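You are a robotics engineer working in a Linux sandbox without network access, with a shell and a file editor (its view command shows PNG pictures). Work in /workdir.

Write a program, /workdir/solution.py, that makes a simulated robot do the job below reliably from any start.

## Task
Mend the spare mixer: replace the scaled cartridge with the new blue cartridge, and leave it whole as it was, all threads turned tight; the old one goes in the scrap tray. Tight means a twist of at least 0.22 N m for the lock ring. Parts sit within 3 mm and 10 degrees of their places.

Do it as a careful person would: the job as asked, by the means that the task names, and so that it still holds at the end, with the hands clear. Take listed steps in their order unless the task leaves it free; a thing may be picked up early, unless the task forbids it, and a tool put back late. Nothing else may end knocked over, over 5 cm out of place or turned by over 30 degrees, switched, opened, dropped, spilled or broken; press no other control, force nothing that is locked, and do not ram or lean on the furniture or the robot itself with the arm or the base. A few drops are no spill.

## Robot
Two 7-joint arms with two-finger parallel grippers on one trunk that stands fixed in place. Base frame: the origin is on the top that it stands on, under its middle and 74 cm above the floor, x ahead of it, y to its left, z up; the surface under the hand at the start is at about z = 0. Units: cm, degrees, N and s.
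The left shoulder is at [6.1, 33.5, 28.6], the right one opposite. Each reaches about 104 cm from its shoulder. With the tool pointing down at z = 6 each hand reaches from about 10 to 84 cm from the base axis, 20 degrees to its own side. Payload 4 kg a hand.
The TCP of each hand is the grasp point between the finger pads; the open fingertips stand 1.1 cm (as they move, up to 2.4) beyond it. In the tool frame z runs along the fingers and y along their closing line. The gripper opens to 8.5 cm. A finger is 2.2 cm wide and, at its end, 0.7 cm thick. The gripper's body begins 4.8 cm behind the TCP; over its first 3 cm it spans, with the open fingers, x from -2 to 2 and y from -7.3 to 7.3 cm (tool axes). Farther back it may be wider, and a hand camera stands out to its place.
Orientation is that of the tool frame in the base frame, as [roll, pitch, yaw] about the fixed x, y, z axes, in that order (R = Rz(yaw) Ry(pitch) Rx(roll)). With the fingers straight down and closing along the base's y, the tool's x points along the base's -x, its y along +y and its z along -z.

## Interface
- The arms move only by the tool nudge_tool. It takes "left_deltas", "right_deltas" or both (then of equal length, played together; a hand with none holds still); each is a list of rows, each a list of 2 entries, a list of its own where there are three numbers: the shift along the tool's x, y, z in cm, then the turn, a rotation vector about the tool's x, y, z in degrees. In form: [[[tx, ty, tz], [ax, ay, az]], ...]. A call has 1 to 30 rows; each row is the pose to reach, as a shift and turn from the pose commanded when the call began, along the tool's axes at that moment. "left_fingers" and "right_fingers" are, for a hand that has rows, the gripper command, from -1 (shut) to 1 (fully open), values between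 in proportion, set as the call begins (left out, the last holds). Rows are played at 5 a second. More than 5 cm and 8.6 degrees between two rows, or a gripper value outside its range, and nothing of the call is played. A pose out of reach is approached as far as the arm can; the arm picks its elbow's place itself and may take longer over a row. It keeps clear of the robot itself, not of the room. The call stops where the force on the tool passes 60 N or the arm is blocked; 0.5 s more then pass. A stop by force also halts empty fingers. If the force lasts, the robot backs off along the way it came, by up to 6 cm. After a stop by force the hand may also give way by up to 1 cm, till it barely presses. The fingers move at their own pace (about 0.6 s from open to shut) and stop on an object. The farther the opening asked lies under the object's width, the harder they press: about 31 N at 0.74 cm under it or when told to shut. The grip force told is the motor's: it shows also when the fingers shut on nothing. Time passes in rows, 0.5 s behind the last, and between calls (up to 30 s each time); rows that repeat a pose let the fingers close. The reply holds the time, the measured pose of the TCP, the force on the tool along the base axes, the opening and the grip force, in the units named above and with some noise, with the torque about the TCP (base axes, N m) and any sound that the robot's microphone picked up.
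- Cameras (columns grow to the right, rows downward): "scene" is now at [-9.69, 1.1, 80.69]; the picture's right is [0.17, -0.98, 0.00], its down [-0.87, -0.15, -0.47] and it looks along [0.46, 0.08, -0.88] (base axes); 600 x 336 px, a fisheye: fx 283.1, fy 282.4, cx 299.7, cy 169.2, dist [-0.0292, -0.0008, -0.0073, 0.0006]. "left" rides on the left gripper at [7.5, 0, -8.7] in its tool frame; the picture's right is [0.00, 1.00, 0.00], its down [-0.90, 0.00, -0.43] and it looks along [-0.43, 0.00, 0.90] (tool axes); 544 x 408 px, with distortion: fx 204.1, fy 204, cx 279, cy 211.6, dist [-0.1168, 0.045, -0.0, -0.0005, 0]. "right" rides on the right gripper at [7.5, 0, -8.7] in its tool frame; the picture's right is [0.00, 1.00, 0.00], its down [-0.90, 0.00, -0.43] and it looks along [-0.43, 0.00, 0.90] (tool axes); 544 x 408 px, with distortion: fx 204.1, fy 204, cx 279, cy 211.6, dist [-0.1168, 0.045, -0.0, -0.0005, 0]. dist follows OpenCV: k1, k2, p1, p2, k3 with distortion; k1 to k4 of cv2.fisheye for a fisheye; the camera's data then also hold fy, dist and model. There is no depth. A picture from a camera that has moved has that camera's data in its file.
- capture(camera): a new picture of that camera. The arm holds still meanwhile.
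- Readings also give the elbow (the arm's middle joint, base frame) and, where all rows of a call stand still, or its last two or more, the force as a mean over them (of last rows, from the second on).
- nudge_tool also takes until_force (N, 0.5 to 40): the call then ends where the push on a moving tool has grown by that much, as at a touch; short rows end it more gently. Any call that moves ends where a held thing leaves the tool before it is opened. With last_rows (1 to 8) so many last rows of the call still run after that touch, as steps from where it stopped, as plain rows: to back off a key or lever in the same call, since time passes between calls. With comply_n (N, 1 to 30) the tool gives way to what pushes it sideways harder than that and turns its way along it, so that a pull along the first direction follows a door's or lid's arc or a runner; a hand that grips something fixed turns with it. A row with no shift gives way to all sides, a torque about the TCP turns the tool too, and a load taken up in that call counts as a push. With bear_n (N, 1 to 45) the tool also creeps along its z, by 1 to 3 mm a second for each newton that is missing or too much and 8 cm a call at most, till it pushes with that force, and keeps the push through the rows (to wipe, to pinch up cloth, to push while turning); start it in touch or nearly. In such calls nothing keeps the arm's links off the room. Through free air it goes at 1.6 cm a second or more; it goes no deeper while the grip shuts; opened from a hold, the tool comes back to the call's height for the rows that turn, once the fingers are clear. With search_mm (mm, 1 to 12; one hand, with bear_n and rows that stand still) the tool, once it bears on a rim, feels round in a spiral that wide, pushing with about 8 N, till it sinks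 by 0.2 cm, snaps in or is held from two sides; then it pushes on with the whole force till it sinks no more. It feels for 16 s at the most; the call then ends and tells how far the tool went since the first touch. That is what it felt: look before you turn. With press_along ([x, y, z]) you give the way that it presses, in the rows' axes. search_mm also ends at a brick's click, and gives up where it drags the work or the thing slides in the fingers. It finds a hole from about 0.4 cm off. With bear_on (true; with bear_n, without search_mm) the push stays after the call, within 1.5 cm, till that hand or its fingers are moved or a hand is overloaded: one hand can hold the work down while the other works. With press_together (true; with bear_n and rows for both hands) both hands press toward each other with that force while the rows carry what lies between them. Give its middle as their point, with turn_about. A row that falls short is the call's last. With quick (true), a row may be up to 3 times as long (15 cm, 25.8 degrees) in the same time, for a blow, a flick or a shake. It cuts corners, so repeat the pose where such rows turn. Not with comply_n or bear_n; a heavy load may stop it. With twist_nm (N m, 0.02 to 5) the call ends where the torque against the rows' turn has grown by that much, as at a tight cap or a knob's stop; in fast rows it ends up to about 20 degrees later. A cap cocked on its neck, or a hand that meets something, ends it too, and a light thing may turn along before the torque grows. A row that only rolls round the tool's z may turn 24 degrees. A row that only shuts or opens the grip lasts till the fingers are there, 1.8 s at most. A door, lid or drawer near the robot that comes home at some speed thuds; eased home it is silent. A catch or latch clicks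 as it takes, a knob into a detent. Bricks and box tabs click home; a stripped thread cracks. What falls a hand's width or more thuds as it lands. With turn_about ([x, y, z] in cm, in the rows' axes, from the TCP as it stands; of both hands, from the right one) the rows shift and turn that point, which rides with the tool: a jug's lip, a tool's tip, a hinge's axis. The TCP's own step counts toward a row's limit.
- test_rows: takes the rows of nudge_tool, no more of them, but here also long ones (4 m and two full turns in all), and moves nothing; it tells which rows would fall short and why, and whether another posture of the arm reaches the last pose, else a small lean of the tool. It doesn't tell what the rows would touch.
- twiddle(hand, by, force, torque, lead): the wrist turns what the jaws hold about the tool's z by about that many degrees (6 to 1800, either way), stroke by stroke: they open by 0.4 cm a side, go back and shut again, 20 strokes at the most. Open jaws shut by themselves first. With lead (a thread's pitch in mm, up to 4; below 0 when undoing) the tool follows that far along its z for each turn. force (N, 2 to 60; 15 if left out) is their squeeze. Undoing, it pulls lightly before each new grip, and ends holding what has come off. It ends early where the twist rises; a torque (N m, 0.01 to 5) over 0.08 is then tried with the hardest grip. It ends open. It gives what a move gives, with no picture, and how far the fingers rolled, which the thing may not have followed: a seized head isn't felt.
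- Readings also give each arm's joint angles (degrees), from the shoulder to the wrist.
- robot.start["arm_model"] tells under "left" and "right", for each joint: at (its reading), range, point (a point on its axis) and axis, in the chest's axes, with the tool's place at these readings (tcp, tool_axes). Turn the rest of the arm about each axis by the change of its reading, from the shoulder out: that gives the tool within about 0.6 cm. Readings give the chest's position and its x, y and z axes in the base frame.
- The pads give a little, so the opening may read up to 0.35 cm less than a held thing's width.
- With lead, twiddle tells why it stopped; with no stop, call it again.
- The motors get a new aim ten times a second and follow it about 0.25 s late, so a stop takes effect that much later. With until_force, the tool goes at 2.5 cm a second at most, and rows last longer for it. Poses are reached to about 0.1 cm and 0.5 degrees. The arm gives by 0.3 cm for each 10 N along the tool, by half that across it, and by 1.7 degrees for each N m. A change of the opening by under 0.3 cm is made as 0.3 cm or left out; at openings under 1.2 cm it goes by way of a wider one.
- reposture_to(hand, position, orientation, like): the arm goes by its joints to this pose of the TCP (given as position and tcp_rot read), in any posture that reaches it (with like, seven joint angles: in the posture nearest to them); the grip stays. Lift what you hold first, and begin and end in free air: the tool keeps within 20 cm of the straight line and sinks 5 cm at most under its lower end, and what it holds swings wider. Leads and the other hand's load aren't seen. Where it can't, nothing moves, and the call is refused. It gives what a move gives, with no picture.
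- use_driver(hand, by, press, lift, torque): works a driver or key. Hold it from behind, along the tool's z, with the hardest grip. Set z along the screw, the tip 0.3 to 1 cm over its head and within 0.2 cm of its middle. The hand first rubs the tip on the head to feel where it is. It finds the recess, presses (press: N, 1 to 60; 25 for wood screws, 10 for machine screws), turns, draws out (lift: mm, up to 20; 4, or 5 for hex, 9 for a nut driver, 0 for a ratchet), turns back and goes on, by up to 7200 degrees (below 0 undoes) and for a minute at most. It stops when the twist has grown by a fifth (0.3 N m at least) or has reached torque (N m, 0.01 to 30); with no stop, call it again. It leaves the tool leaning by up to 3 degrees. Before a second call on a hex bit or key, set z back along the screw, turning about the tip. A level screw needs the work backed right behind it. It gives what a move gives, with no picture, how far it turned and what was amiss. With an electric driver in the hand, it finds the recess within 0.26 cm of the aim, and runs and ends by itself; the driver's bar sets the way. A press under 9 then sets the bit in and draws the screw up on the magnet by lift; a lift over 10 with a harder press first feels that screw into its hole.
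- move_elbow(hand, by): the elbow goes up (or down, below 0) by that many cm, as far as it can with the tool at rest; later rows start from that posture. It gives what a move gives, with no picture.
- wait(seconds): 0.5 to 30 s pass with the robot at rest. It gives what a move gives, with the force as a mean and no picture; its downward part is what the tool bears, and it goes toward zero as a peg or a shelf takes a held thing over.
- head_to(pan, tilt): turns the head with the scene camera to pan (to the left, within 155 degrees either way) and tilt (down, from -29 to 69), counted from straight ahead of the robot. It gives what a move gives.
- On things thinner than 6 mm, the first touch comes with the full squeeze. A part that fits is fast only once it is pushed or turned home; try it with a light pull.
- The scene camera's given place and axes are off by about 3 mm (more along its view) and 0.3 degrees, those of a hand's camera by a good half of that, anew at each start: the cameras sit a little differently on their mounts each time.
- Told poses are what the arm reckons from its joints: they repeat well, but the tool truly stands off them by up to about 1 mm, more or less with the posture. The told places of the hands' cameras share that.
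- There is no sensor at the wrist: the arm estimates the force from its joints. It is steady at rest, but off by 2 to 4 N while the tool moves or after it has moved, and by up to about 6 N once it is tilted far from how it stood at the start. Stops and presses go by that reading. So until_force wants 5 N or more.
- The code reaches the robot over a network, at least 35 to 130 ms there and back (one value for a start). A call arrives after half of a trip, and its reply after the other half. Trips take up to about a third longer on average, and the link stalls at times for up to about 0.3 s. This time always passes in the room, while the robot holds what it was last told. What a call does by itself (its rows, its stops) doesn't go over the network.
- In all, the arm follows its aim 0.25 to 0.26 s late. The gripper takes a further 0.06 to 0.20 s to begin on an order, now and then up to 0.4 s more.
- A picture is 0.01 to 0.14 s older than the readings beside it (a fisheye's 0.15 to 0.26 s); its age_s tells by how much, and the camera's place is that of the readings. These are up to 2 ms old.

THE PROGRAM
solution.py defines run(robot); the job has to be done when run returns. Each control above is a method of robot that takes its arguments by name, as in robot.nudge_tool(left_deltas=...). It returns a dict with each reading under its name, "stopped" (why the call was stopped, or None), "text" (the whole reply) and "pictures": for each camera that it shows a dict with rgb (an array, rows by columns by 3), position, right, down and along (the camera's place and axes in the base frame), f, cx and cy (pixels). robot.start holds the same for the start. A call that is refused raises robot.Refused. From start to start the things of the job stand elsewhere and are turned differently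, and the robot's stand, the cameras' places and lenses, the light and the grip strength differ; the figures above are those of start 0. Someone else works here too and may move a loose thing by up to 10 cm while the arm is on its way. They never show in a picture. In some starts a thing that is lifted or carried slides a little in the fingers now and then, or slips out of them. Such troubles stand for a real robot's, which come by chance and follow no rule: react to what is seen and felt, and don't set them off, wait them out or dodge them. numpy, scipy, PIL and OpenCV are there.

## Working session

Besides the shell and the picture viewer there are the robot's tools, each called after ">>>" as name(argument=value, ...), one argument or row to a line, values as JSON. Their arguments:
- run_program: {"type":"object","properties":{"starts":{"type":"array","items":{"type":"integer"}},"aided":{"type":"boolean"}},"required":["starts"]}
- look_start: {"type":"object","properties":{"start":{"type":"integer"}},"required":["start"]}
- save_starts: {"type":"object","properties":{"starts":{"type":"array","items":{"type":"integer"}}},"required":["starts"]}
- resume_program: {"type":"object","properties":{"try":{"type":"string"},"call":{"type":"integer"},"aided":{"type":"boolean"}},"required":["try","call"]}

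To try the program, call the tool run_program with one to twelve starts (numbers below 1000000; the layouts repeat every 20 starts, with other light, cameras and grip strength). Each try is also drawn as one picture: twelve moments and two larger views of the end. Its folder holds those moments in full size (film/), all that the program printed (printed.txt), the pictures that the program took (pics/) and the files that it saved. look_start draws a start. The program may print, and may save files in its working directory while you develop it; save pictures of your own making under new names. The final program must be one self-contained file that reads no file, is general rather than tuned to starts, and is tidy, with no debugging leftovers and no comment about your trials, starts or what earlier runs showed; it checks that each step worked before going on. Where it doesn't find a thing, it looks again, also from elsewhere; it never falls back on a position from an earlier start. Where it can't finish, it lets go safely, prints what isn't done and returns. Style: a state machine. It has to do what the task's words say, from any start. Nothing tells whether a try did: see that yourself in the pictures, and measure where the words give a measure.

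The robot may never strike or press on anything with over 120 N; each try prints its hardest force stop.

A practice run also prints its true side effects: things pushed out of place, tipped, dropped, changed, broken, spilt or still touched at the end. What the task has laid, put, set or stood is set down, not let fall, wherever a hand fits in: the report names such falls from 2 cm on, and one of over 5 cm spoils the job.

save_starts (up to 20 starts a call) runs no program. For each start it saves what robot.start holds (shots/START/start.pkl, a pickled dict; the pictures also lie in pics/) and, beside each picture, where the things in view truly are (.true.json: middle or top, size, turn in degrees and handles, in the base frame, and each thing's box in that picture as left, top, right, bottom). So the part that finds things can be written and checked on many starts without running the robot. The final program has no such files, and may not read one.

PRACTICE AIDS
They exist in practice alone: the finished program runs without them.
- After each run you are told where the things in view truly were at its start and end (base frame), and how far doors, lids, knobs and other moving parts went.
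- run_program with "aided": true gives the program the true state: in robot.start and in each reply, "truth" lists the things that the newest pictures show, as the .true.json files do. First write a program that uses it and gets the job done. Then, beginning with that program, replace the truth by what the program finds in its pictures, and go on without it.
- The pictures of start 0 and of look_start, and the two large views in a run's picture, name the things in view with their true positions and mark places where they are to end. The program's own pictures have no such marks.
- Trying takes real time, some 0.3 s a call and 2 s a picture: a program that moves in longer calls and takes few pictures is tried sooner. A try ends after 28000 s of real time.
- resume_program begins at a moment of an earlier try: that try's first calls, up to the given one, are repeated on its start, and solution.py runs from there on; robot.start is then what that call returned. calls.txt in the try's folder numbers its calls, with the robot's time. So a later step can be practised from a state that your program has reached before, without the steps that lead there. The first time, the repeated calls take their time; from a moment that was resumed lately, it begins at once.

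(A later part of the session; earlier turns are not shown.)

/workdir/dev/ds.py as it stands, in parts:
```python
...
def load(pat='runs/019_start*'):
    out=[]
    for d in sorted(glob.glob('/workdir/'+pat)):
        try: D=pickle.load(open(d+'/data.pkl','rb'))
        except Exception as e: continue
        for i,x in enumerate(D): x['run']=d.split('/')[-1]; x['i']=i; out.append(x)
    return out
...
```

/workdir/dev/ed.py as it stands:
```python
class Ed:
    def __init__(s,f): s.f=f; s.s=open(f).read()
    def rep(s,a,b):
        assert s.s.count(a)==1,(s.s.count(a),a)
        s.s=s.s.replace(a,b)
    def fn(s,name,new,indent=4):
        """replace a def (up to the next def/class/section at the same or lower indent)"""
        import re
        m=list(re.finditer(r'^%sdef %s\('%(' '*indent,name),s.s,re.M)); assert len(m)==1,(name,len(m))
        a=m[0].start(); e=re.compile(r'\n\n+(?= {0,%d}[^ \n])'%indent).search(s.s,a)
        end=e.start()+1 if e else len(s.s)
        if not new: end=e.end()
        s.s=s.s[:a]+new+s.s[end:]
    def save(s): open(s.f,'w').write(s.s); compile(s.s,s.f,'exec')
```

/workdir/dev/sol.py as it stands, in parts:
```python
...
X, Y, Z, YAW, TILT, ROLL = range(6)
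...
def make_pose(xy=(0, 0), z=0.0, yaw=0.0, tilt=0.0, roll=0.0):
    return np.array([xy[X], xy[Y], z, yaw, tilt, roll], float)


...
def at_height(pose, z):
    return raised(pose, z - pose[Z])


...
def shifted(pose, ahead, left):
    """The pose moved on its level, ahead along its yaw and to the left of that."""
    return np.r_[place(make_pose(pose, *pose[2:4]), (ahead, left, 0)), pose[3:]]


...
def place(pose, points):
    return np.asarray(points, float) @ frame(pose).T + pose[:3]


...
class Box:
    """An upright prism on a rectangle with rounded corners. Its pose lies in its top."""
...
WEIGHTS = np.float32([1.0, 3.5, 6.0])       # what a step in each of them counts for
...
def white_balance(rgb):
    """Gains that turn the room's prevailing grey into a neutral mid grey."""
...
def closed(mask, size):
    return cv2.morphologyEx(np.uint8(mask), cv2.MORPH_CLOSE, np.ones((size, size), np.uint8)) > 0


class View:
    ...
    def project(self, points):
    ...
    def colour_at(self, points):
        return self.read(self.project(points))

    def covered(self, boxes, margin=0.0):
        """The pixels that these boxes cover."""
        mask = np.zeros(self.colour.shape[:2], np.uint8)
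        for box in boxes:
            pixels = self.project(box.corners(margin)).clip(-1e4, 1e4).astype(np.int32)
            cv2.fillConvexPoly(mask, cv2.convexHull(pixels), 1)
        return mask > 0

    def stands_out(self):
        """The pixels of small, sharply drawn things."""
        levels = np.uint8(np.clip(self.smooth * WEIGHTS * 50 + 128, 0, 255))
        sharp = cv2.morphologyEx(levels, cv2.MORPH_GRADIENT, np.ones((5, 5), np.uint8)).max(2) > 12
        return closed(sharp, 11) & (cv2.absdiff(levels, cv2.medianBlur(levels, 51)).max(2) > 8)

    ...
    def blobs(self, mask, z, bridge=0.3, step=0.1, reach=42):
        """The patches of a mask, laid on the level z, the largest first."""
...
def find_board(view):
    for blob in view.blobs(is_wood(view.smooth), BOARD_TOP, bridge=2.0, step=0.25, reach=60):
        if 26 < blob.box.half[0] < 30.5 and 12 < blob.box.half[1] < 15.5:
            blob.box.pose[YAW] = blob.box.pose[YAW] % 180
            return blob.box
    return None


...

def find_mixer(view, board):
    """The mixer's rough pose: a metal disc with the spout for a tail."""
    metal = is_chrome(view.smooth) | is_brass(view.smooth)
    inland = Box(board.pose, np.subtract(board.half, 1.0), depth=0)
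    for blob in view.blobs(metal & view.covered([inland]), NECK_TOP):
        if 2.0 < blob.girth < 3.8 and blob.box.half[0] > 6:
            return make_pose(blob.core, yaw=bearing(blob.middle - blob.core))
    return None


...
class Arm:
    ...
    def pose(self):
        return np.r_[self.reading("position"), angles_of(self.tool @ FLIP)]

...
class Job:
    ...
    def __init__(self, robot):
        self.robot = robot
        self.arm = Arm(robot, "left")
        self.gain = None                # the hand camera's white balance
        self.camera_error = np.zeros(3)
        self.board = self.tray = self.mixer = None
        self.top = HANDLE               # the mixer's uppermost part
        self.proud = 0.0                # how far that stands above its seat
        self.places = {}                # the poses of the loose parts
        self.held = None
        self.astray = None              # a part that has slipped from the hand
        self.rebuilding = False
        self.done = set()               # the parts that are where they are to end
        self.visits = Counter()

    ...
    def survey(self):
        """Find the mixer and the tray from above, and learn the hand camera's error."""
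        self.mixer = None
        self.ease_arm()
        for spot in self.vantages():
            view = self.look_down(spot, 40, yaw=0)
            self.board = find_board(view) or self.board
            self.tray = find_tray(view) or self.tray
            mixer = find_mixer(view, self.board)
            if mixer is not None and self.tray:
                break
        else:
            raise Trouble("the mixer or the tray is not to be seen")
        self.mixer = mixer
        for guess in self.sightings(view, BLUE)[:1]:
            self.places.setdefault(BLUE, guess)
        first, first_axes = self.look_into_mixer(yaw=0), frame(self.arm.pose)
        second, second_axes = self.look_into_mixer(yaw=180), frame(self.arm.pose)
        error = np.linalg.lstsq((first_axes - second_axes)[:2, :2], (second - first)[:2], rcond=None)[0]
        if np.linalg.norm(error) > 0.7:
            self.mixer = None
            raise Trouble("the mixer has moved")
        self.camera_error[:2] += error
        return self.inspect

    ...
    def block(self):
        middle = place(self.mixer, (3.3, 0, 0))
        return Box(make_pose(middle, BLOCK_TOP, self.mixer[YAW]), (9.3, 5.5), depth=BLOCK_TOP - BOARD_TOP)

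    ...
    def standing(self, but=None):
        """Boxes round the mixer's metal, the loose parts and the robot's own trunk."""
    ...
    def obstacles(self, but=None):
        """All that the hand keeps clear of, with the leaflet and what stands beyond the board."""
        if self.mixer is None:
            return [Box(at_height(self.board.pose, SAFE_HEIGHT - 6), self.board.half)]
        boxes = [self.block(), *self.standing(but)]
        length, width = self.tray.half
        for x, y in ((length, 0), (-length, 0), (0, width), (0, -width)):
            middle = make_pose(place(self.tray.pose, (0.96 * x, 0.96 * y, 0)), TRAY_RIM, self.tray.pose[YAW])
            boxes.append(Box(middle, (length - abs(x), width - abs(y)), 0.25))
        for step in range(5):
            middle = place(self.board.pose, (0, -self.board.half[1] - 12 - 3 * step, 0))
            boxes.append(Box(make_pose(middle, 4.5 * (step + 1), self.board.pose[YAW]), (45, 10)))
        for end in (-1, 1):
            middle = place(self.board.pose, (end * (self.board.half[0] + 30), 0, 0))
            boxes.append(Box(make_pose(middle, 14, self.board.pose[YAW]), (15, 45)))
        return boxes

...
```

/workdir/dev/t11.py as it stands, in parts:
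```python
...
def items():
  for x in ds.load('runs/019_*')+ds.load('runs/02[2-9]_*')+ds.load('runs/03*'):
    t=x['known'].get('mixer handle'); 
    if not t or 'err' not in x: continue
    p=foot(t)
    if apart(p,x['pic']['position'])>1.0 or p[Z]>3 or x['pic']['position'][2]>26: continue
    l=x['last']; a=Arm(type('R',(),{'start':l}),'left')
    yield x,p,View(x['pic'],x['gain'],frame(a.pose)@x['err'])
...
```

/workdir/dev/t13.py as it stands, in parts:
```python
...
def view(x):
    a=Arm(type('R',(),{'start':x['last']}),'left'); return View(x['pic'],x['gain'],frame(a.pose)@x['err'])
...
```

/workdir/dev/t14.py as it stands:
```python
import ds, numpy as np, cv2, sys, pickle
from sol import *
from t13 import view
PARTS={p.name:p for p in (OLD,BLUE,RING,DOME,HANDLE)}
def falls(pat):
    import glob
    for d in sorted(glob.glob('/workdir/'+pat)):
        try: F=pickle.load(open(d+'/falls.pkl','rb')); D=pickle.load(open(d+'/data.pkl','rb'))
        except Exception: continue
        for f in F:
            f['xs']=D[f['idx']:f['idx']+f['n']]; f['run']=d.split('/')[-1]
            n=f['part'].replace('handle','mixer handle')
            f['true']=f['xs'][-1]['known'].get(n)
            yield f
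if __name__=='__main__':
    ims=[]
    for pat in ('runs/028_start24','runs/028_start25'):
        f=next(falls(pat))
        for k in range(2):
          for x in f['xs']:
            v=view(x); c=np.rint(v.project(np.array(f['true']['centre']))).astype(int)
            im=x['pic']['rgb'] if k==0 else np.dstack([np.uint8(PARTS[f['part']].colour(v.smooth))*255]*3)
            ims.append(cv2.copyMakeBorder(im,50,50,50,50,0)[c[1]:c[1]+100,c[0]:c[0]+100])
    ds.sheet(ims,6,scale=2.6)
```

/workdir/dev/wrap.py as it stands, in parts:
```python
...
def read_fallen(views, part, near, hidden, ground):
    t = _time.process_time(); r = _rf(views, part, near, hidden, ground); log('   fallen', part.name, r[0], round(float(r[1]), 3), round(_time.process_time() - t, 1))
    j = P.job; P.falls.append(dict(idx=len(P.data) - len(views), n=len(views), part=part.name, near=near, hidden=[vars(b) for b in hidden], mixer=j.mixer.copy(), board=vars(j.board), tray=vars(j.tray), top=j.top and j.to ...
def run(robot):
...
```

View /workdir/pics/m.png

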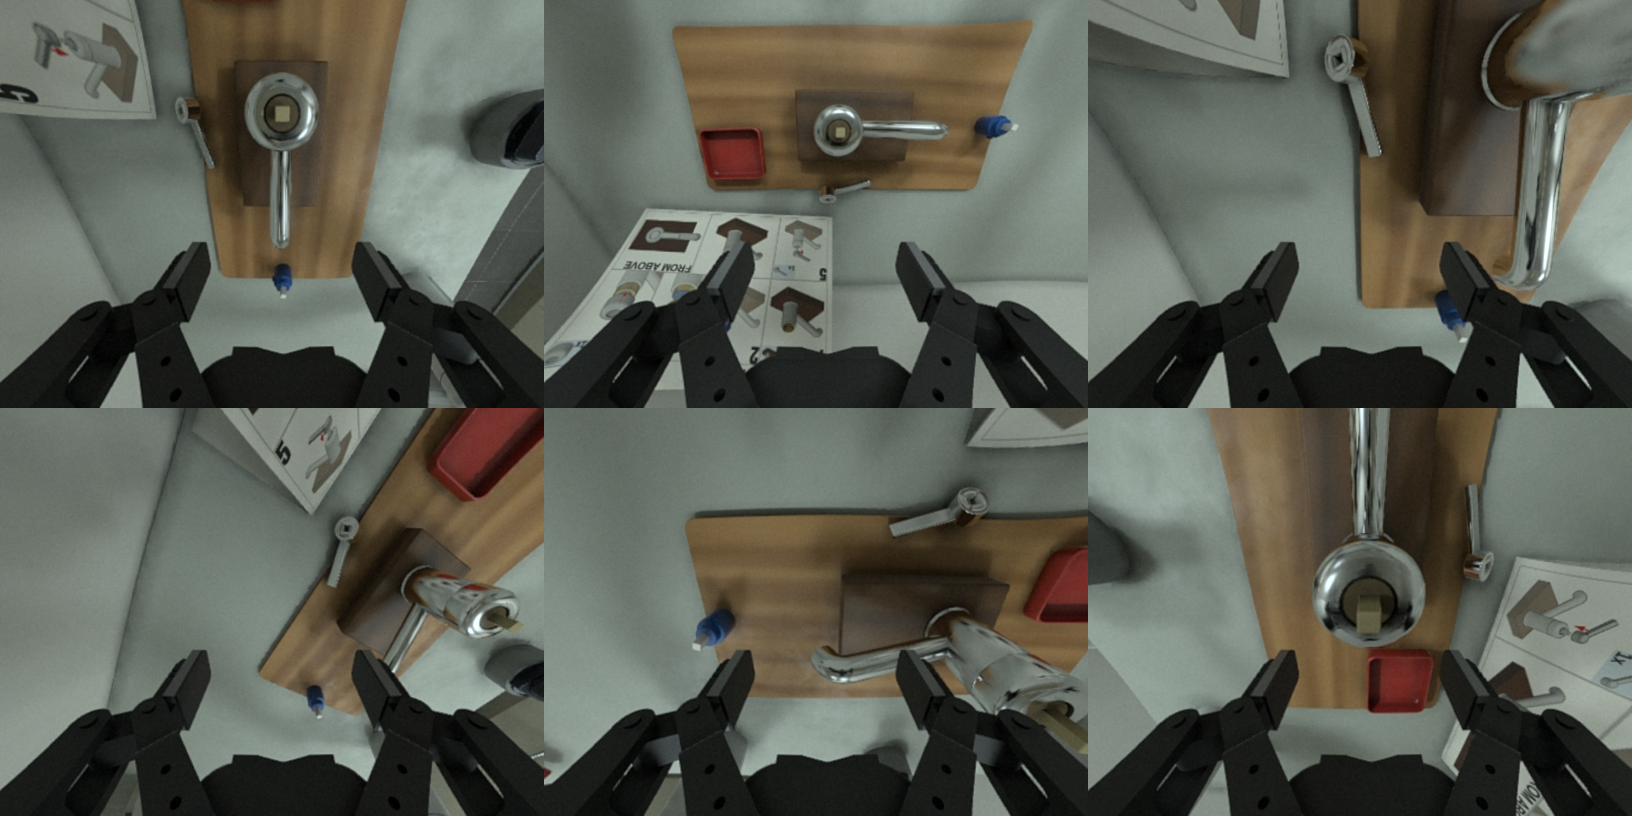

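```bash
cd /workdir; python - <<'E'
import json,glob,numpy as np
for s in range(20):
    T={}
    for f in glob.glob('shots/%d/pics/*.true.json'%s):
        for t in json.load(open(f))['things']: T[t['name']]=t
    b=T.get('mixer parts board'); l=T.get('mixer leaflet')
    oth=[(n,t['centre']) for n,t in T.items() if 'centre' in t and t['centre'][2]<60 and n not in('mixer parts board','mixer leaflet','blue cartridge','dome cover','mixer handle','spare mixer','scrap tray') and abs(t['centre'][1]-b['centre'][1])<50]
    if l: print(s,b['centre'],l['centre'],l['size'],l['yaw'],l['tilt'],l['foot_top_z'],'dx',round(l['centre'][0]-b['centre'][0]-13.5,1),'dy',round(l['centre'][1]-b['centre'][1],1),oth)
    else: print(s,b and b['centre'],None,oth)
E
grep -h "mixer leaflet" -o -E "mixer leaflet middle \[[^]]*\], turned [-0-9.]*" -r runs/02[67]*/ 2>/dev/null | head -3; cat dev/t22.py; cat dev/t21.py | head -40
```

```text
0 [28.6, 1.0, 0.5] [54.4, -22.8, 13.3] [42.0, 19.3, 26.5] -90.0 0 [0.0, 26.5] dx 12.3 dy -23.8 []
1 [33.6, 1.0, 0.5] None []
2 None None []
3 [33.6, 1.0, 0.5] [61.1, -18.0, 13.3] [42.0, 19.3, 26.5] -90.0 0 [0.0, 26.5] dx 14.0 dy -19.0 []
4 [28.6, -4.0, 0.5] [56.2, -25.6, 13.3] [42.0, 19.3, 26.5] -95.0 0 [0.0, 26.5] dx 14.1 dy -21.6 []
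5 [33.6, -4.0, 0.5] [61.1, -27.2, 13.3] [42.0, 19.3, 26.5] -95.0 0 [0.0, 26.5] dx 14.0 dy -23.2 []
6 [28.6, 1.0, 0.5] [55.7, -32.7, 13.3] [42.0, 19.3, 26.5] -87.0 0 [0.0, 26.5] dx 13.6 dy -33.7 []
7 [33.6, -4.0, 0.5] [59.8, -28.9, 13.3] [42.0, 19.3, 26.5] -89.0 0 [0.0, 26.5] dx 12.7 dy -24.9 []
8 [28.6, 11.0, 0.5] [54.9, -13.5, 13.3] [42.0, 19.3, 26.5] -90.0 0 [0.0, 26.5] dx 12.8 dy -24.5 []
9 [28.6, -4.0, 0.5] [55.0, -25.1, 13.3] [42.0, 19.3, 26.5] -87.0 0 [0.0, 26.5] dx 12.9 dy -21.1 []
10 [28.6, 6.0, 0.5] [56.1, -14.1, 13.3] [42.0, 19.3, 26.5] -96.0 0 [0.0, 26.5] dx 14.0 dy -20.1 []
11 [33.6, 1.0, 0.5] [61.1, -23.2, 13.3] [42.0, 19.3, 26.5] -95.0 0 [0.0, 26.5] dx 14.0 dy -24.2 []
12 [33.6, -4.0, 0.5] [58.5, -31.6, 13.3] [42.0, 19.3, 26.5] -91.0 0 [0.0, 26.5] dx 11.4 dy -27.6 []
13 [33.6, 1.0, 0.5] [59.5, -34.1, 13.3] [42.0, 19.3, 26.5] -88.0 0 [0.0, 26.5] dx 12.4 dy -35.1 []
14 [28.6, -4.0, 0.5] [55.5, -35.7, 13.3] [42.0, 19.3, 26.5] -96.0 0 [0.0, 26.5] dx 13.4 dy -31.7 []
15 [33.6, 11.0, 0.5] [62.2, -22.9, 13.3] [42.0, 19.3, 26.5] -93.0 0 [0.0, 26.5] dx 15.1 dy -33.9 []
16 [33.6, -4.0, 0.5] [61.9, -24.2, 13.3] [42.0, 19.3, 26.5] -90.0 0 [0.0, 26.5] dx 14.8 dy -20.2 []
17 [28.6, -4.0, 0.5] [55.1, -24.5, 13.3] [42.0, 19.3, 26.5] -89.0 0 [0.0, 26.5] dx 13.0 dy -20.5 []
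18 [28.6, -4.0, 0.5] [55.3, -38.5, 13.3] [42.0, 19.3, 26.5] -85.0 0 [0.0, 26.5] dx 13.2 dy -34.5 []
19 [33.6, 1.0, 0.5] [61.1, -27.1, 13.3] [42.0, 19.3, 26.5] -90.0 0 [0.0, 26.5] dx 14.0 dy -28.1 []
from t21 import *
import time
class R: 
    start={'left_position':[30,0,25],'left_tcp_rot':[180,0,-90],'left_opening':8.5}
def mkjob(f):
    j=Job(R); j.mixer=f['mixer']; j.board=Box(**f['board']); j.tray=Box(**f['tray']); j.top=PARTS.get(f['top'])
    j.places={PARTS[k]:v for k,v in f['places'].items() if k!=f['part']}
    return j
def plan(i):
    r=one(i); f=C[i]; j=mkjob(f); part=PARTS[f['part']]; t0=time.process_time()
    ch=sorted(j.pinches(part,r['pose']),key=lambda c:c[0]); dt=time.process_time()-t0
    s='%d %s %s t%d %s n=%d %.1fs'%(i,f['run'][2:],f['part'][:6],r['tt'],np.rint(np.array(f['true']['centre'][:2])-f['mixer'][:2]),len(ch),dt)
    if ch:
        c,hand,w=ch[0]; h=Hold(part,r['pose'],hand,w); cost,l=h.landings()[0]
        s+=' cost %.0f pick yaw %.0f tilt %.0f w %.1f -> tilt %.0f roll %.0f lean %.0f fall %.1f'%(c,hand[YAW],hand[TILT],w,l[TILT],l[ROLL],np.degrees(np.arccos((frame(l)@h.axes)[2,2])),underside(l,h.balls))
    return s
if __name__=='__main__':
    with Pool() as p:
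        for s in p.map(plan,[i for i,f in enumerate(C) if f['real'] and (f['true']['tilt']>25 or f['part']=='scaled cartridge')],1): print(s)
from t14 import *
import sol, time, dataclasses
from multiprocessing import Pool
def mkground(f):
    m=f['mixer']; block=Box(make_pose(place(m,(3.3,0,0)),BLOCK_TOP,m[YAW]),(9.3,5.5)); tops={BLOCK_TOP:block,TRAY_FLOOR:Box(**f['tray']),BOARD_TOP:Box(**f['board'])}
    return lambda xy,inset=0: np.select([b.outside(xy)<-inset for b in tops.values()],list(tops))
def cases(pats=('runs/029_start*','runs/030_start*','runs/03[1-9]_start*')):
    out=[]
    for p in pats:
        seen={}
        for f in falls(p):
            t=f['true']
            if 'kind' in f:
                f['xs']=f['xs'][1:]; f['near']=np.array(t['centre'])+np.random.default_rng(len(out)).normal(0,.8,3)
                f['hidden'].append(vars(TRUNK))
            f['real']=apart(f['near'],t['centre'])<5
            key=(f['run'],f['part'],tuple(np.round(t['centre'])),f['real']); seen[key]=seen.get(key,0)+1
            if len(f['xs'])>1 and seen[key]<=2: out.append(f)
    return out
C=cases()
def one(i):
    f=C[i]; t=f['true']; part=PARTS[f['part']]
    pose,q=sol.read_fallen([view(x) for x in f['xs']],part,f['near'],[Box(**b) for b in f['hidden']],mkground(f))
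    mid=(part.outline[:,:3].max(0)+part.outline[:,:3].min(0))/2
    return dict(i=i,part=f['part'],run=f['run'],real=f['real'],tt=t['tilt'],tilt=np.degrees(np.arccos(frame(pose)[2,2])),err=place(pose,mid)-t['centre'],q=q,n=len(f['xs']),pose=pose)
def report(only='',sel=lambda f:True):
    np.set_printoptions(precision=2,suppress=True,linewidth=200)
    with Pool() as p: R=p.map(one,[i for i,f in enumerate(C) if sel(f) and any(o in f['part'] for o in only.split(','))],1)
    for part in PARTS:
        r=[x for x in R if x['part']==part and x['real']]
        if not r: continue
        for x in r: x['bad']=abs(x['tt']-x['tilt'])>10 or np.linalg.norm(x['err'])>0.7
        good=[x for x in r if not x['bad']]
        print(part,len(r),'q low',[(x['i'],x['tt'],round(float(x['q']),2)) for x in sorted(good,key=lambda x:x['q'])[:4]],'med %.2f'%np.median([x['q'] for x in good]),'tilt err',np.percentile([abs(x['tt']-x['tilt']) for x in good],[50,90,100]),'false',np.sort([x['q'] for x in R if x['part']==part and not x['real']])[-3:])
        for x in r:
            if x['bad']: print('    ',x['i'],x['run'],x['n'],'true',x['tt'],'got %.0f'%x['tilt'],x['err'],'q %.2f'%x['q'])
    return R
if __name__=='__main__': report(*sys.argv[1:])
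```

```bash
cd /workdir/dev; cat t13.py | head -30; cat ds.py; ls -d ../runs/02[6-9]* | wc -l; python - <<'E'
import pickle,glob
from PIL import Image
import numpy as np
ims=[]
for d in sorted(glob.glob('/workdir/runs/02[67]_start*'))[:12]:
    D=pickle.load(open(d+'/data.pkl','rb'))
    x=[x for x in D if x['state']=='survey'][0]
    ims.append(x['pic']['rgb'][:300])
W=np.vstack([np.hstack(ims[i:i+3]) for i in range(0,12,3)])
Image.fromarray(W).save('/workdir/pics/m.png')
E
```

```text
import ds, numpy as np, cv2, sys
from sol import *
def view(x):
    a=Arm(type('R',(),{'start':x['last']}),'left'); return View(x['pic'],x['gain'],frame(a.pose)@x['err'])
if __name__=='__main__':
  ims=[];labs=[]
  for r,n,c0,k in (('21','mixer handle',275,4),('26','lock ring',92,4),('38','mixer handle',22,4)):
    cnt=0;seen=[]
    for x in ds.load('runs/027_start'+r):
        t=x['known'].get(n)
        if x['call']<c0 or not t or x['pic']['model'].startswith('fish'): continue
        v=view(x); c=np.rint(v.project(np.array(t['centre']))).astype(int)
        if not(40<c[0]<500 and 30<c[1]<225) or any(np.linalg.norm(v.position-s)<3 for s in seen): continue
        seen.append(v.position)
        im=cv2.copyMakeBorder(x['pic']['rgb'],80,80,80,80,0)[c[1]:c[1]+160,c[0]:c[0]+160]
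        ims.append(im); labs.append('%s %s'%(r,np.rint(v.position-t['centre']).astype(int))); cnt+=1
        if cnt==k: break
    while cnt<k: ims.append(np.zeros((160,160,3),np.uint8)); labs.append(''); cnt+=1
  ds.sheet(ims,4,labels=labs,scale=2)
import pickle, glob, numpy as np, cv2
def load(pat='runs/019_start*'):
    out=[]
    for d in sorted(glob.glob('/workdir/'+pat)):
        try: D=pickle.load(open(d+'/data.pkl','rb'))
        except Exception as e: continue
        for i,x in enumerate(D): x['run']=d.split('/')[-1]; x['i']=i; out.append(x)
    return out
def sheet(ims,cols,out='/workdir/pics/m.png',scale=1.0,labels=None):
    ims=[cv2.resize(np.ascontiguousarray(i),None,fx=scale,fy=scale,interpolation=cv2.INTER_CUBIC if scale>=1 else cv2.INTER_AREA) for i in ims]
    ims=[np.dstack([i]*3) if i.ndim==2 else i for i in ims]
    h=max(i.shape[0] for i in ims);w=max(i.shape[1] for i in ims);rows=(len(ims)+cols-1)//cols
    S=np.zeros((h*rows,w*cols,3),np.uint8)
    for k,i in enumerate(ims):
        i=i.copy()
        if labels: cv2.putText(i,str(labels[k]),(2,12),0,0.42,(0,0,0),3); cv2.putText(i,str(labels[k]),(2,12),0,0.42,(255,255,255),1)
        S[k//cols*h:k//cols*h+i.shape[0],k%cols*w:k%cols*w+i.shape[1]]=i
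    cv2.imwrite(out,S[...,::-1])
26
```

View /workdir/pics/m.png

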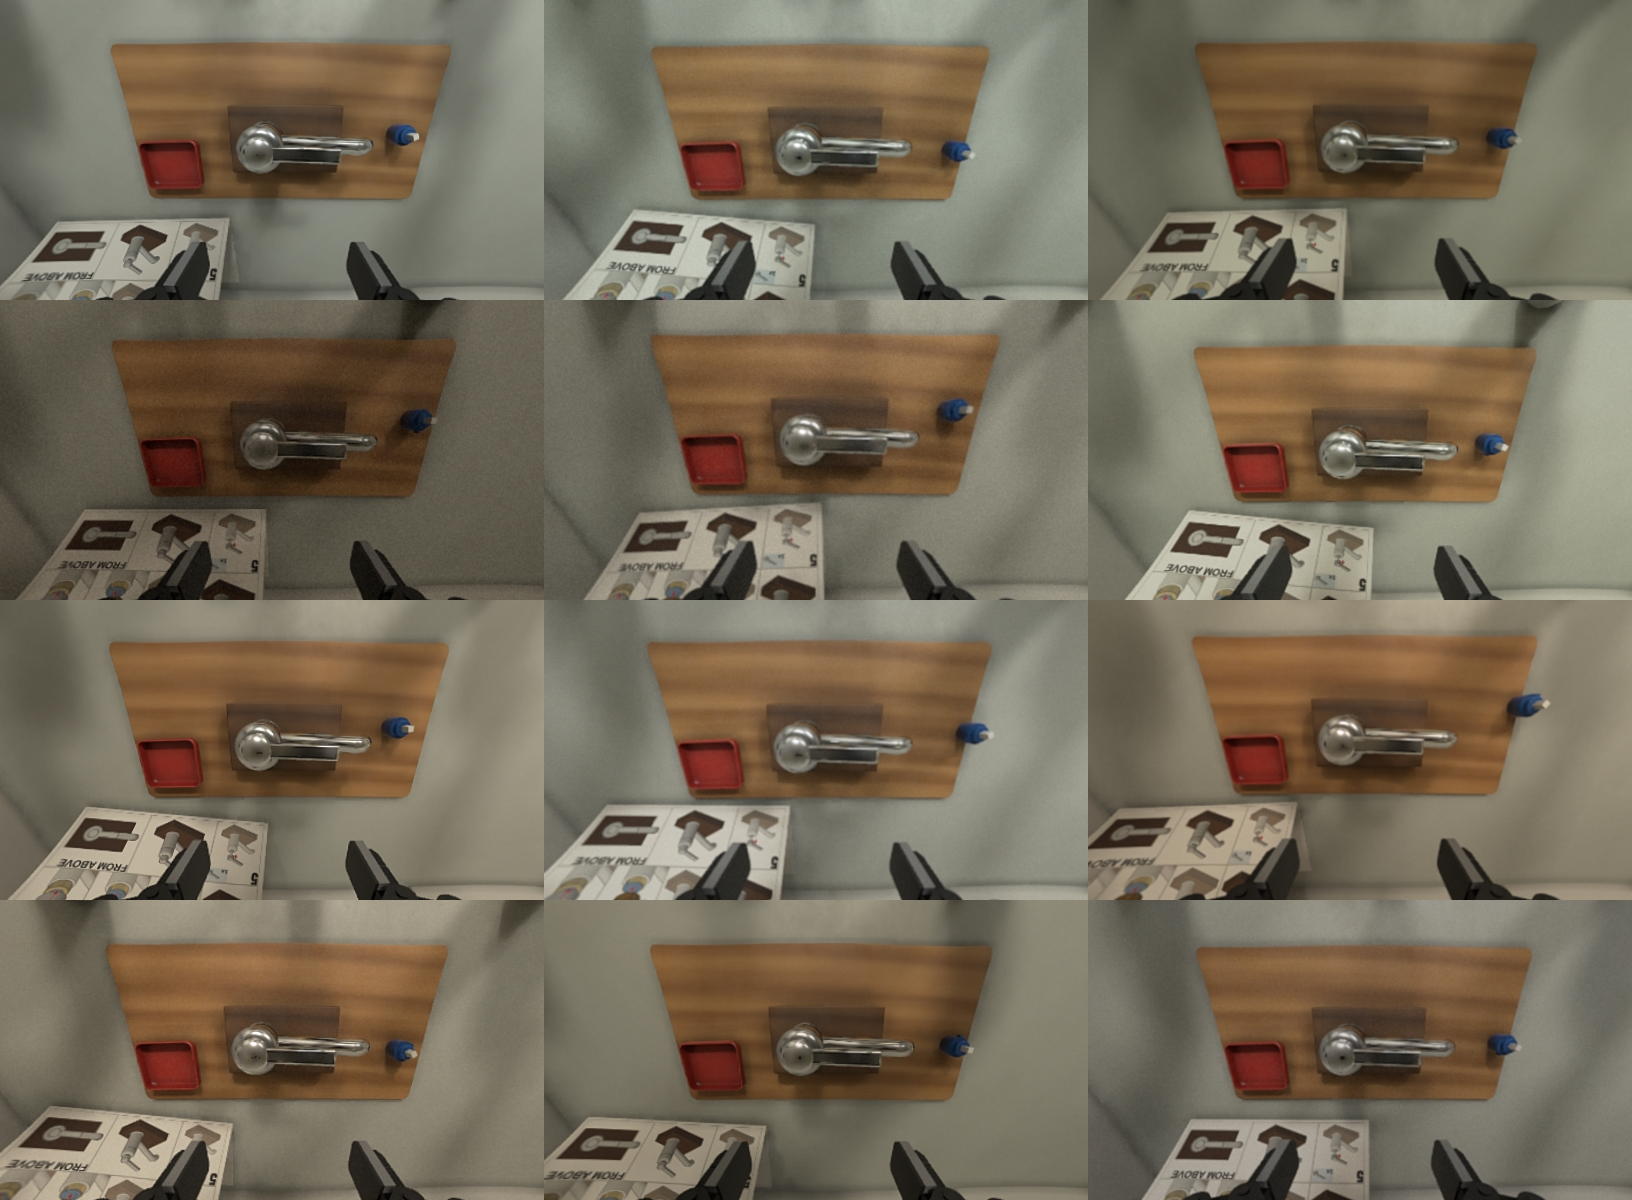

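```bash
cd /workdir/dev; export OMP_NUM_THREADS=1 OPENBLAS_NUM_THREADS=1; cp sol.py sol_v3.py; cat > e14.py <<'E'
from ed import Ed
e=Ed('sol.py')
e.fn('stands_out','''    def levels(self):
        return np.uint8(np.clip(self.smooth * WEIGHTS * 50 + 128, 0, 255))

    def sharp(self, least=12):
        """The pixels on and between sharp edges."""
        steps = cv2.morphologyEx(self.levels(), cv2.MORPH_GRADIENT, np.ones((5, 5), np.uint8))
        return closed(steps.max(2) > least, 11)

    def stands_out(self):
        """The pixels of small, sharply drawn things."""
        levels = self.levels()
        return self.sharp() & (cv2.absdiff(levels, cv2.medianBlur(levels, 51)).max(2) > 8)
''')
e.rep('''def find_mixer(view, board):''','''def find_leaflet(view, board):
    """The left front corner of the leaflet beyond the board, with x along its lower edge."""
    beyond = Box(shifted(board.pose, 0, -board.half[1] - 11.2), (45, 10), depth=1)
    for blob in view.blobs(view.sharp(8) & view.covered([beyond]), 0, bridge=3.0, step=0.2):
        blob.box.pose[YAW] %= 180
        if blob.box.half[0] > 8 and abs(blob.box.pose[YAW] - board.pose[YAW]) < 15:
            return shifted(blob.box.pose, *blob.box.half)
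    return None


def find_mixer(view, board):''')
e.save()
E
python e14.py; cat > t23.py <<'E'
from t13 import *
import glob,pickle,json
np.set_printoptions(precision=1,suppress=True,linewidth=200)
for d in sorted(glob.glob('/workdir/runs/02[5-9]_start*')):
    try: D=pickle.load(open(d+'/data.pkl','rb'))
    except Exception: continue
    x=[x for x in D if x['state']=='survey'][0]; v=view(x); b=find_board(v); c=find_leaflet(v,b)
    s=int(d.split('start')[-1])%20; T={}
    for f in glob.glob('/workdir/shots/%d/pics/*.true.json'%s):
        for t in json.load(open(f))['things']: T[t['name']]=t
    l=T.get('mixer leaflet'); tr=None
    if l: tr=shifted(make_pose(l['centre'],0,l['yaw']+180),21,9.65)
    print(d[-11:],None if c is None else c[[0,1,3]], None if tr is None or c is None else (c-tr)[[0,1,3]])
E
python t23.py
```

```text
Traceback (most recent call last):
  File "/workdir/dev/t23.py", line 7, in <module>
    x=[x for x in D if x['state']=='survey'][0]; v=view(x); b=find_board(v); c=find_leaflet(v,b)
                                                                               ~~~~~~~~~~~~^^^^^
  File "/workdir/dev/sol.py", line 495, in find_leaflet
    beyond = Box(shifted(board.pose, 0, -board.half[1] - 11.2), (45, 10), depth=1)
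                         ^^^^^^^^^^
AttributeError: 'NoneType' object has no attribute 'pose'
```

```bash
cd /workdir/dev; export OMP_NUM_THREADS=1 OPENBLAS_NUM_THREADS=1; sed -i "s/b=find_board(v); c=/b=find_board(v)\n    if b is None: print(d,'no board',v.position); continue\n    c=/; s/02\[5-9\]/02[6-9]/" t23.py; python t23.py
```

```text
/workdir/runs/026_start22 no board [31.5  5.6 40.1]
/workdir/runs/026_start25 no board [31.2 -3.7 40. ]
/workdir/runs/026_start27 no board [31.4 -4.  40. ]
/workdir/runs/026_start28 no board [26.9 10.3 40. ]
/workdir/runs/026_start29 no board [27.4 -4.  40. ]
/workdir/runs/026_start30 no board [25.9  6.  40.1]
/workdir/runs/026_start31 no board [31.9  0.8 40.1]
/workdir/runs/026_start32 no board [31.6 -3.8 40. ]
/workdir/runs/026_start33 no board [32.3  1.5 40. ]
/workdir/runs/026_start34 no board [26.2 -3.8 40. ]
/workdir/runs/026_start35 no board [31.1 10.9 40. ]
/workdir/runs/026_start36 no board [31.3 -3.8 40. ]
/workdir/runs/027_start20 no board [26.5  1.8 40. ]
/workdir/runs/027_start21 no board [30.8  1.2 40.1]
/workdir/runs/027_start23 no board [32.1  1.1 40.1]
/workdir/runs/027_start24 no board [26.9 -4.3 40. ]
/workdir/runs/027_start26 no board [25.8  1.1 40. ]
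/workdir/runs/027_start28 no board [26.9 10.4 40.1]
/workdir/runs/027_start35 no board [31.4 11.1 40.1]
/workdir/runs/027_start37 no board [26.7 -3.5 40. ]
/workdir/runs/027_start38 no board [26.8 -3.3 40. ]
/workdir/runs/027_start39 no board [31.9  1.2 40.1]
/workdir/runs/028_start24 no board [26.8 -4.2 40. ]
/workdir/runs/028_start25 no board [31.2 -3.6 40. ]
/workdir/runs/029_start0 no board [27.1  0.7 40. ]
/workdir/runs/029_start1 no board [31.8  0.7 40. ]
```

```bash
cd /workdir/dev; export OMP_NUM_THREADS=1 OPENBLAS_NUM_THREADS=1; sed -i "s/; v=view(x); b=/; x['gain']=white_balance(x['pic']['rgb']); v=view(x); b=/; s/02\[6-9\]/0[23][0-9]/" t23.py; python t23.py 2>&1 | awk '!s[$1]++' | cut -c1-80 | tail -62
```

```text
/022_start0 [42.5 28.8 90.6] [-2.2 30.6  0.6]
/022_start2 [47.7 -3.7 90.9] None
/023_start1 [50.7 -1.1 90. ] None
023_start14 [42.2 24.2 90.8] [-5.9 38.   6.8]
/023_start3 [47.1 27.9 90.7] [-4.3 24.9  0.7]
/023_start5 [47.8 -4.3 90.7] [-5.5  1.1  5.7]
/023_start8 [42.2 27.3 90.7] [-3.  19.8  0.7]
/023_start9 [42.7  9.2 90.6] [-1.6 13.8 -2.4]
024_start10 [42.4  7.8 90.6] [-6.3  0.   6.6]
024_start14 [42.6  9.8 90.8] [-5.4 23.6  6.8]
/024_start4 [42.5  2.7 90.7] [-5.9  6.6  5.7]
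/024_start5 [47.7 -4.3 90.7] [-5.6  1.1  5.7]
/024_start6 [42.1 29.3 90.8] [-2.8 41.5 -2.2]
/024_start7 [47.9 -7.8 90.7] [-1.9  0.3 -0.3]
/024_start8 [42.3 38.3 90.7] [-3.  30.8  0.7]
/024_start9 [42.6 23.2 90.6] [-1.6 27.8 -2.4]
/025_start9 [43.  23.  90.4] [-1.2 27.6 -2.6]
026_start22 [47.8 -4.5 90.9] None
026_start25 [47.  23.9 90.7] [-6.3 29.3  5.7]
026_start27 [47.9 -7.9 90. ] [-1.9  0.2 -1. ]
026_start28 [42.2 38.9 90.6] [-3.1 31.4  0.6]
026_start29 [42.5 24.  90.4] [-1.7 28.6 -2.6]
026_start30 [42.2 34.4 90.6] [-6.5 26.6  6.6]
026_start31 [47.8 -1.4 90.7] [-5.5  0.   5.7]
026_start32 [ 47.6 -10.4  90.9] [-1.6  0.   1.9]
026_start33 [ 47.5 -11.9  90.8] [-1.6  1.6 -1.2]
026_start34 [42.7 -8.7 90. ] [-5.4  5.1  6. ]
026_start35 [51.4 -0.2 90. ] [-2.3  1.2  3. ]
026_start36 [48.3 -2.8 90.7] [-4.   0.4  0.7]
027_start20 [42.2 29.1 90.7] [-2.6 30.9  0.7]
027_start21 [48.  -1.2 90.7] None
027_start23 [47.9 28.1 90. ] [-3.6 25.1  0. ]
027_start24 [42.8 -3.7 90.6] [-5.6  0.1  5.6]
027_start26 [41.6 29.  91.1] [-3.4 41.2 -1.9]
027_start28 [42.4 39.  90.7] [-2.8 31.5  0.7]
027_start35 [51.7 -0.6 90. ] [-1.9  0.8  3. ]
027_start37 [42.5 23.2 90.6] [-2.6 26.9 -0.4]
027_start38 [42.7 -8.9 90.8] [-1.2  9.6 -4.2]
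027_start39 [47.9 -5.4 90.9] [-3.5  0.7  0.9]
028_start24 [42.7 -3.5 90.6] [-5.7  0.3  5.6]
028_start25 [47.5 -5.3 90.7] [-5.8  0.1  5.7]
/029_start0 [42.6 28.9 90.6] [-2.2 30.7  0.6]
/029_start1 [47.9 -1.2 90.9] None
030_start10 [42.3  7.9 90.6] [-6.4  0.1  6.6]
030_start11 [47.8 -0.6 90.7] [-5.5  0.8  5.7]
030_start12 [ 47.9 -10.3  90. ] [-1.3  0.2  1. ]
030_start13 [47.6 29.6 90. ] [-1.5 43.1 -2. ]
/030_start2 [50.6 -3.6 91.4] None
/030_start3 [46.8 27.9 90.9] [-4.7 24.9  0.9]
/030_start4 [42.3 23.7 90.7] [-6.1 27.5  5.7]
/030_start5 [47.8 -4.3 90.7] [-5.5  1.1  5.7]
/030_start6 [42.1 29.2 90.8] [-2.8 41.4 -2.2]
/030_start7 [47.9 -7.8 90.7] [-1.8  0.3 -0.3]
/030_start8 [41.9 38.  91.1] [-3.4 30.5  1.1]
/030_start9 [42.6 22.9 90.6] [-1.6 27.6 -2.4]
031_start11 [47.8 -0.6 90.7] [-5.6  0.8  5.7]
/031_start4 [42.7 -3.6 90.7] [-5.7  0.2  5.7]
```

```bash
cd /workdir/dev; export OMP_NUM_THREADS=1 OPENBLAS_NUM_THREADS=1; python - <<'E'
from ed import Ed
e=Ed('sol.py')
e.rep("-board.half[1] - 11.2), (45, 10), depth=1)","-board.half[1] - 13), (45, 10), depth=1)")
e.rep("return shifted(blob.box.pose, *blob.box.half)","return shifted(blob.box.pose, *np.add(blob.box.half, (0.5, 1.0)))")
e.save()
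E
python t23.py 2>&1 | awk '!s[$1]++' | cut -c1-80 | tail -62
```

```text
/022_start0 [43.7 -0.6 90. ] [-1.   1.2  0. ]
/022_start2 [48.4 -3.2 91.3] None
/023_start1 [49.7 -0.6 90. ] None
023_start14 [ 43.7 -13.3  90. ] [-4.4  0.5  6. ]
/023_start3 [48.2  4.3 90.7] [-3.2  1.3  0.7]
/023_start5 [48.8 -4.8 90. ] [-4.6  0.6  5. ]
/023_start8 [43.   9.6 90.7] [-2.2  2.1  0.7]
/023_start9 [43.4 -3.6 90.6] [-0.8  1.  -2.4]
024_start10 [43.3  8.4 90. ] [-5.4  0.6  6. ]
024_start14 [ 43.9 -13.1  90. ] [-4.2  0.7  6. ]
/024_start4 [43.5 -3.  90. ] [-4.9  0.9  5. ]
/024_start5 [48.7 -4.8 90. ] [-4.6  0.6  5. ]
/024_start6 [ 43.3 -10.   90.8] [-1.7  2.2 -2.2]
/024_start7 [48.8 -7.3 90. ] [-1.   0.8 -1. ]
/024_start8 [43.2  9.3 90.7] [-2.   1.8  0.7]
/024_start9 [43.5 -3.6 90.6] [-0.8  1.1 -2.4]
/025_start9 [43.8 -3.6 90.4] [-0.5  1.1 -2.6]
026_start22 [49.8 -3.9 90.9] None
026_start25 [48.4 -4.8 90. ] [-4.9  0.6  5. ]
026_start27 [48.7 -7.4 90. ] [-1.1  0.7 -1. ]
026_start28 [43.6  8.4 90. ] [-1.6  0.9  0. ]
026_start29 [43.7 -2.5 90.4] [-0.6  2.1 -2.6]
026_start30 [43.6  8.3 90. ] [-5.1  0.5  6. ]
026_start31 [48.8 -0.8 90. ] [-4.6  0.6  5. ]
026_start32 [48.7 -9.9 90. ] [-0.5  0.5  1. ]
026_start33 [ 48.3 -11.4  90. ] [-0.8  2.1 -2. ]
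026_start34 [ 43.3 -13.2  90. ] [-4.8  0.6  6. ]
026_start35 [50.4  0.3 90. ] [-3.3  1.7  3. ]
026_start36 [49.9 -2.3 90.7] [-2.3  0.9  0.7]
027_start20 [43.7 -1.4 90. ] [-1.   0.4  0. ]
027_start21 [50.5 -0.6 90. ] None
027_start23 [48.5  4.  90.4] [-3.   1.   0.4]
027_start24 [43.7 -3.2 90. ] [-4.7  0.6  5. ]
027_start26 [ 42.9 -10.3  91.1] [-2.   1.9 -1.9]
027_start28 [43.8 10.  90. ] [-1.5  2.5  0. ]
027_start35 [50.7 -0.1 90. ] [-2.9  1.3  3. ]
027_start37 [43.5 -2.9 90.6] [-1.5  0.7 -0.4]
027_start38 [ 43.4 -17.   90.8] [-0.5  1.5 -4.2]
027_start39 [48.7 -4.9 90.9] [-2.8  1.2  0.9]
028_start24 [43.7 -3.  90. ] [-4.8  0.9  5. ]
028_start25 [48.6 -4.8 90. ] [-4.7  0.7  5. ]
/029_start0 [43.8 -0.6 90. ] [-1.   1.2  0. ]
/029_start1 [50.3 -0.6 90. ] None
030_start10 [43.3  8.5 90. ] [-5.4  0.7  6. ]
030_start11 [48.7 -0.  90. ] [-4.6  1.4  5. ]
030_start12 [48.7 -9.8 90. ] [-0.5  0.7  1. ]
030_start13 [ 48.4 -11.9  90. ] [-0.7  1.6 -2. ]
/030_start2 [49.6 -3.2 91.4] None
/030_start3 [47.8  4.3 90.9] [-3.7  1.3  0.9]
/030_start4 [43.6 -3.  90. ] [-4.8  0.8  5. ]
/030_start5 [48.7 -4.8 90. ] [-4.6  0.6  5. ]
/030_start6 [ 43.3 -10.1  90.8] [-1.7  2.1 -2.2]
/030_start7 [48.6 -7.3 90.7] [-1.2  0.8 -0.3]
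/030_start8 [43.   9.2 91.1] [-2.2  1.7  1.1]
/030_start9 [43.5 -3.6 90.6] [-0.8  1.  -2.4]
031_start11 [48.9 -0.  90. ] [-4.4  1.4  5. ]
/031_start4 [43.6 -3.1 90. ] [-4.8  0.8  5. ]
```

```bash
cd /workdir/dev; export OMP_NUM_THREADS=1 OPENBLAS_NUM_THREADS=1; python - <<'E'
from t13 import *
import glob,pickle
for d in sorted(glob.glob('/workdir/runs/030_start*')):
    D=pickle.load(open(d+'/data.pkl','rb'))
    x=[x for x in D if x['state']=='survey'][0]; x['gain']=white_balance(x['pic']['rgb']); v=view(x); b=find_board(v)
    xs=np.arange(14,60,0.5); P=np.array([[b.pose[0]+q,b.pose[1]+3+dy,0] for q in xs for dy in (0,1,2)]).reshape(-1,3,3)
    c=v.colour_at(P)[...,0].mean(1); px=v.project(P)[:,0]
    g=np.abs(np.diff(c)); g[px[1:,1]>335]=0; g[xs[1:]<18]=0
    print(d[-7:],b.pose[:2].round(1),'edge at',xs[g.argmax()]-13.5,g.max().round(2),px[g.argmax()].round())
E
```

```text
start10 [28.1  5.8] edge at 27.0 0.1 [288. 288.]
start11 [33.6  0.8] edge at 24.5 0.05 [288. 283.]
start12 [33.6 -4.1] edge at 27.0 0.1 [289. 290.]
start13 [33.3  1.2] edge at 27.5 0.06 [290. 290.]
_start2 [33.4  6.2] edge at 27.0 0.1 [290. 288.]
_start3 [33.2  0.6] edge at 27.0 0.06 [287. 288.]
_start4 [28.6 -4.1] edge at 27.5 0.04 [288. 290.]
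_start5 [33.7 -4.2] edge at 27.0 0.1 [289. 291.]
_start6 [28.5  1. ] edge at 27.5 0.06 [289. 290.]
_start7 [33.7 -4.1] edge at 27.0 0.12 [286. 289.]
_start8 [28.5 10.6] edge at 27.0 0.05 [289. 290.]
_start9 [28.8 -4.2] edge at 26.5 0.1 [288. 289.]
```

```bash
cd /workdir/dev; export OMP_NUM_THREADS=1 OPENBLAS_NUM_THREADS=1; cat > e15.py <<'E'
from ed import Ed
e=Ed('sol.py')
e.fn('find_leaflet','''def find_surroundings(view, board):
    """Boxes round what lies off the board: past its ends, the wall, and the leaning leaflet."""
    length, width = board.half
    boxes = [Box(at_height(shifted(board.pose, end * (length + 30), 0), 14), (15, 45)) for end in (-1, 1)]
    boxes.append(Box(at_height(shifted(board.pose, 0, -width - 32), 50), (60, 10)))
    beyond = Box(shifted(board.pose, 0, -width - 13), (45, 10), depth=1)
    corner = shifted(board.pose, length, -width - 2)
    for blob in view.blobs(view.sharp(8) & view.covered([beyond]), 0, bridge=3.0, step=0.2)[:1]:
        blob.box.pose[YAW] %= 180
        if blob.box.half[0] > 8 and abs(blob.box.pose[YAW] - board.pose[YAW]) < 15:
            corner = shifted(blob.box.pose, *np.add(blob.box.half, (0.5, 1.0)))
    return boxes + [Box(at_height(shifted(corner, -40, -10 - top / 2), top + 3), (40, 10))
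                    for top in range(0, 25, 3)]
''',0)
e.rep('''        for step in range(5):
            middle = place(self.board.pose, (0, -self.board.half[1] - 12 - 3 * step, 0))
            boxes.append(Box(make_pose(middle, 4.5 * (step + 1), self.board.pose[YAW]), (45, 10)))
        for end in (-1, 1):
            middle = place(self.board.pose, (end * (self.board.half[0] + 30), 0, 0))
            boxes.append(Box(make_pose(middle, 14, self.board.pose[YAW]), (15, 45)))
''','')
e.rep('''        """All that the hand keeps clear of, with the leaflet and what stands beyond the board."""''','''        """All that the hand keeps clear of."""''')
e.rep("boxes = [self.block(), *self.standing(but)]","boxes = [self.block(), *self.standing(but), *self.surroundings]")
e.rep("        self.mixer = mixer\n","        self.mixer, self.surroundings = mixer, find_surroundings(view, self.board)\n")
e.rep("        self.board = self.tray = self.mixer = None\n","        self.board = self.tray = self.mixer = None\n        self.surroundings = []\n")
e.save()
E
python e15.py; sed -i "s/j.top=PARTS.get(f\['top'\])/j.top=PARTS.get(f['top']); j.surroundings=[Box(**b) for b in f.get('surr',[])]/" t22.py; sed -i "s/top=j.top and j.top.name,/surr=[vars(b) for b in j.surroundings], top=j.top and j.top.name,/" wrap.py;  cat sol.py wrap.py > ../solution.py
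```

```text
(no output)
```

>>> resume_program(
  try="runs/032_start41",
  call=1,
  aided=true,
)

```text
start 41: the program ran to its end; ended at 470 s after 474 calls; force stops 0; side effects: none; picture: runs/033_start41/film.png
truly, at the start (base frame, cm): blue cartridge middle [34.6, 26.5, 4.4], turned -15.0 degrees; dome cover middle [35.1, -1.5, 15.3], turned -90.0 degrees; mixer handle middle [35.1, 1.9, 18.5], turned -90.0 degrees; mixer scrap top [39.6, -19.5, 1.4], turned -90.0 degrees; mixer leaflet middle [62.1, -22.8, 13.3], turned -93.0 degrees; scrap tray middle [39.6, -19.5, 2.3], turned -90.0 degrees; spare mixer middle [35.1, 3.4, 8.1], turned -90.0 degrees; square flask middle [54.6, 6.0, 83.0], turned -84.0 degrees; tidy tray middle [56.6, -14.0, 78.2], turned -90.0 degrees; tidy parts board middle [59.1, -14.0, 78.7], turned -90.0 degrees; sponge cradle middle [53.1, -34.0, 79.1], turned -95.0 degrees; mixer parts board middle [33.6, 1.0, 0.5], turned -90.0 degrees
truly, at the end (base frame, cm): blue cartridge middle [34.6, 26.5, 4.4], turned -15.0 degrees; lock ring middle [35.1, -1.5, 14.9], turned -90.0 degrees; dome cover middle [35.1, -1.5, 15.3], turned -90.0 degrees; mixer handle middle [54.0, 10.4, 0.9], turned -162.0 degrees; scaled cartridge middle [35.1, -1.6, 15.2], turned -90.0 degrees; mixer scrap top [39.6, -19.5, 1.4], turned -90.0 degrees; spare mixer middle [35.1, 3.4, 8.1], turned -90.0 degrees; mixer parts board middle [33.6, 1.0, 0.5], turned -90.0 degrees; scrap tray middle [39.6, -19.5, 2.3], turned -90.0 degrees; mixer leaflet middle [62.1, -22.8, 13.3], turned -93.0 degrees
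put_away: the handle has slipped
retrieve: the handle is not to be seen
retrieve: the handle is not to be seen
retrieve: the handle is not to be seen
retrieve: the handle is not to be seen
retrieve: the handle is not to be seen
retrieve: the handle is not to be seen
retrieve: the handle is not to be seen
retrieve: the handle is not to be seen
retrieve: the handle is not to be seen
retrieve: the handle is not to be seen
retrieve: the handle is not to be seen
retrieve: the handle is not to be seen
retrieve: the handle is not to be seen
retrieve: the handle is not to be seen
Not done: scaled cartridge, blue cartridge, lock ring, dome cover, handle not in place.
```

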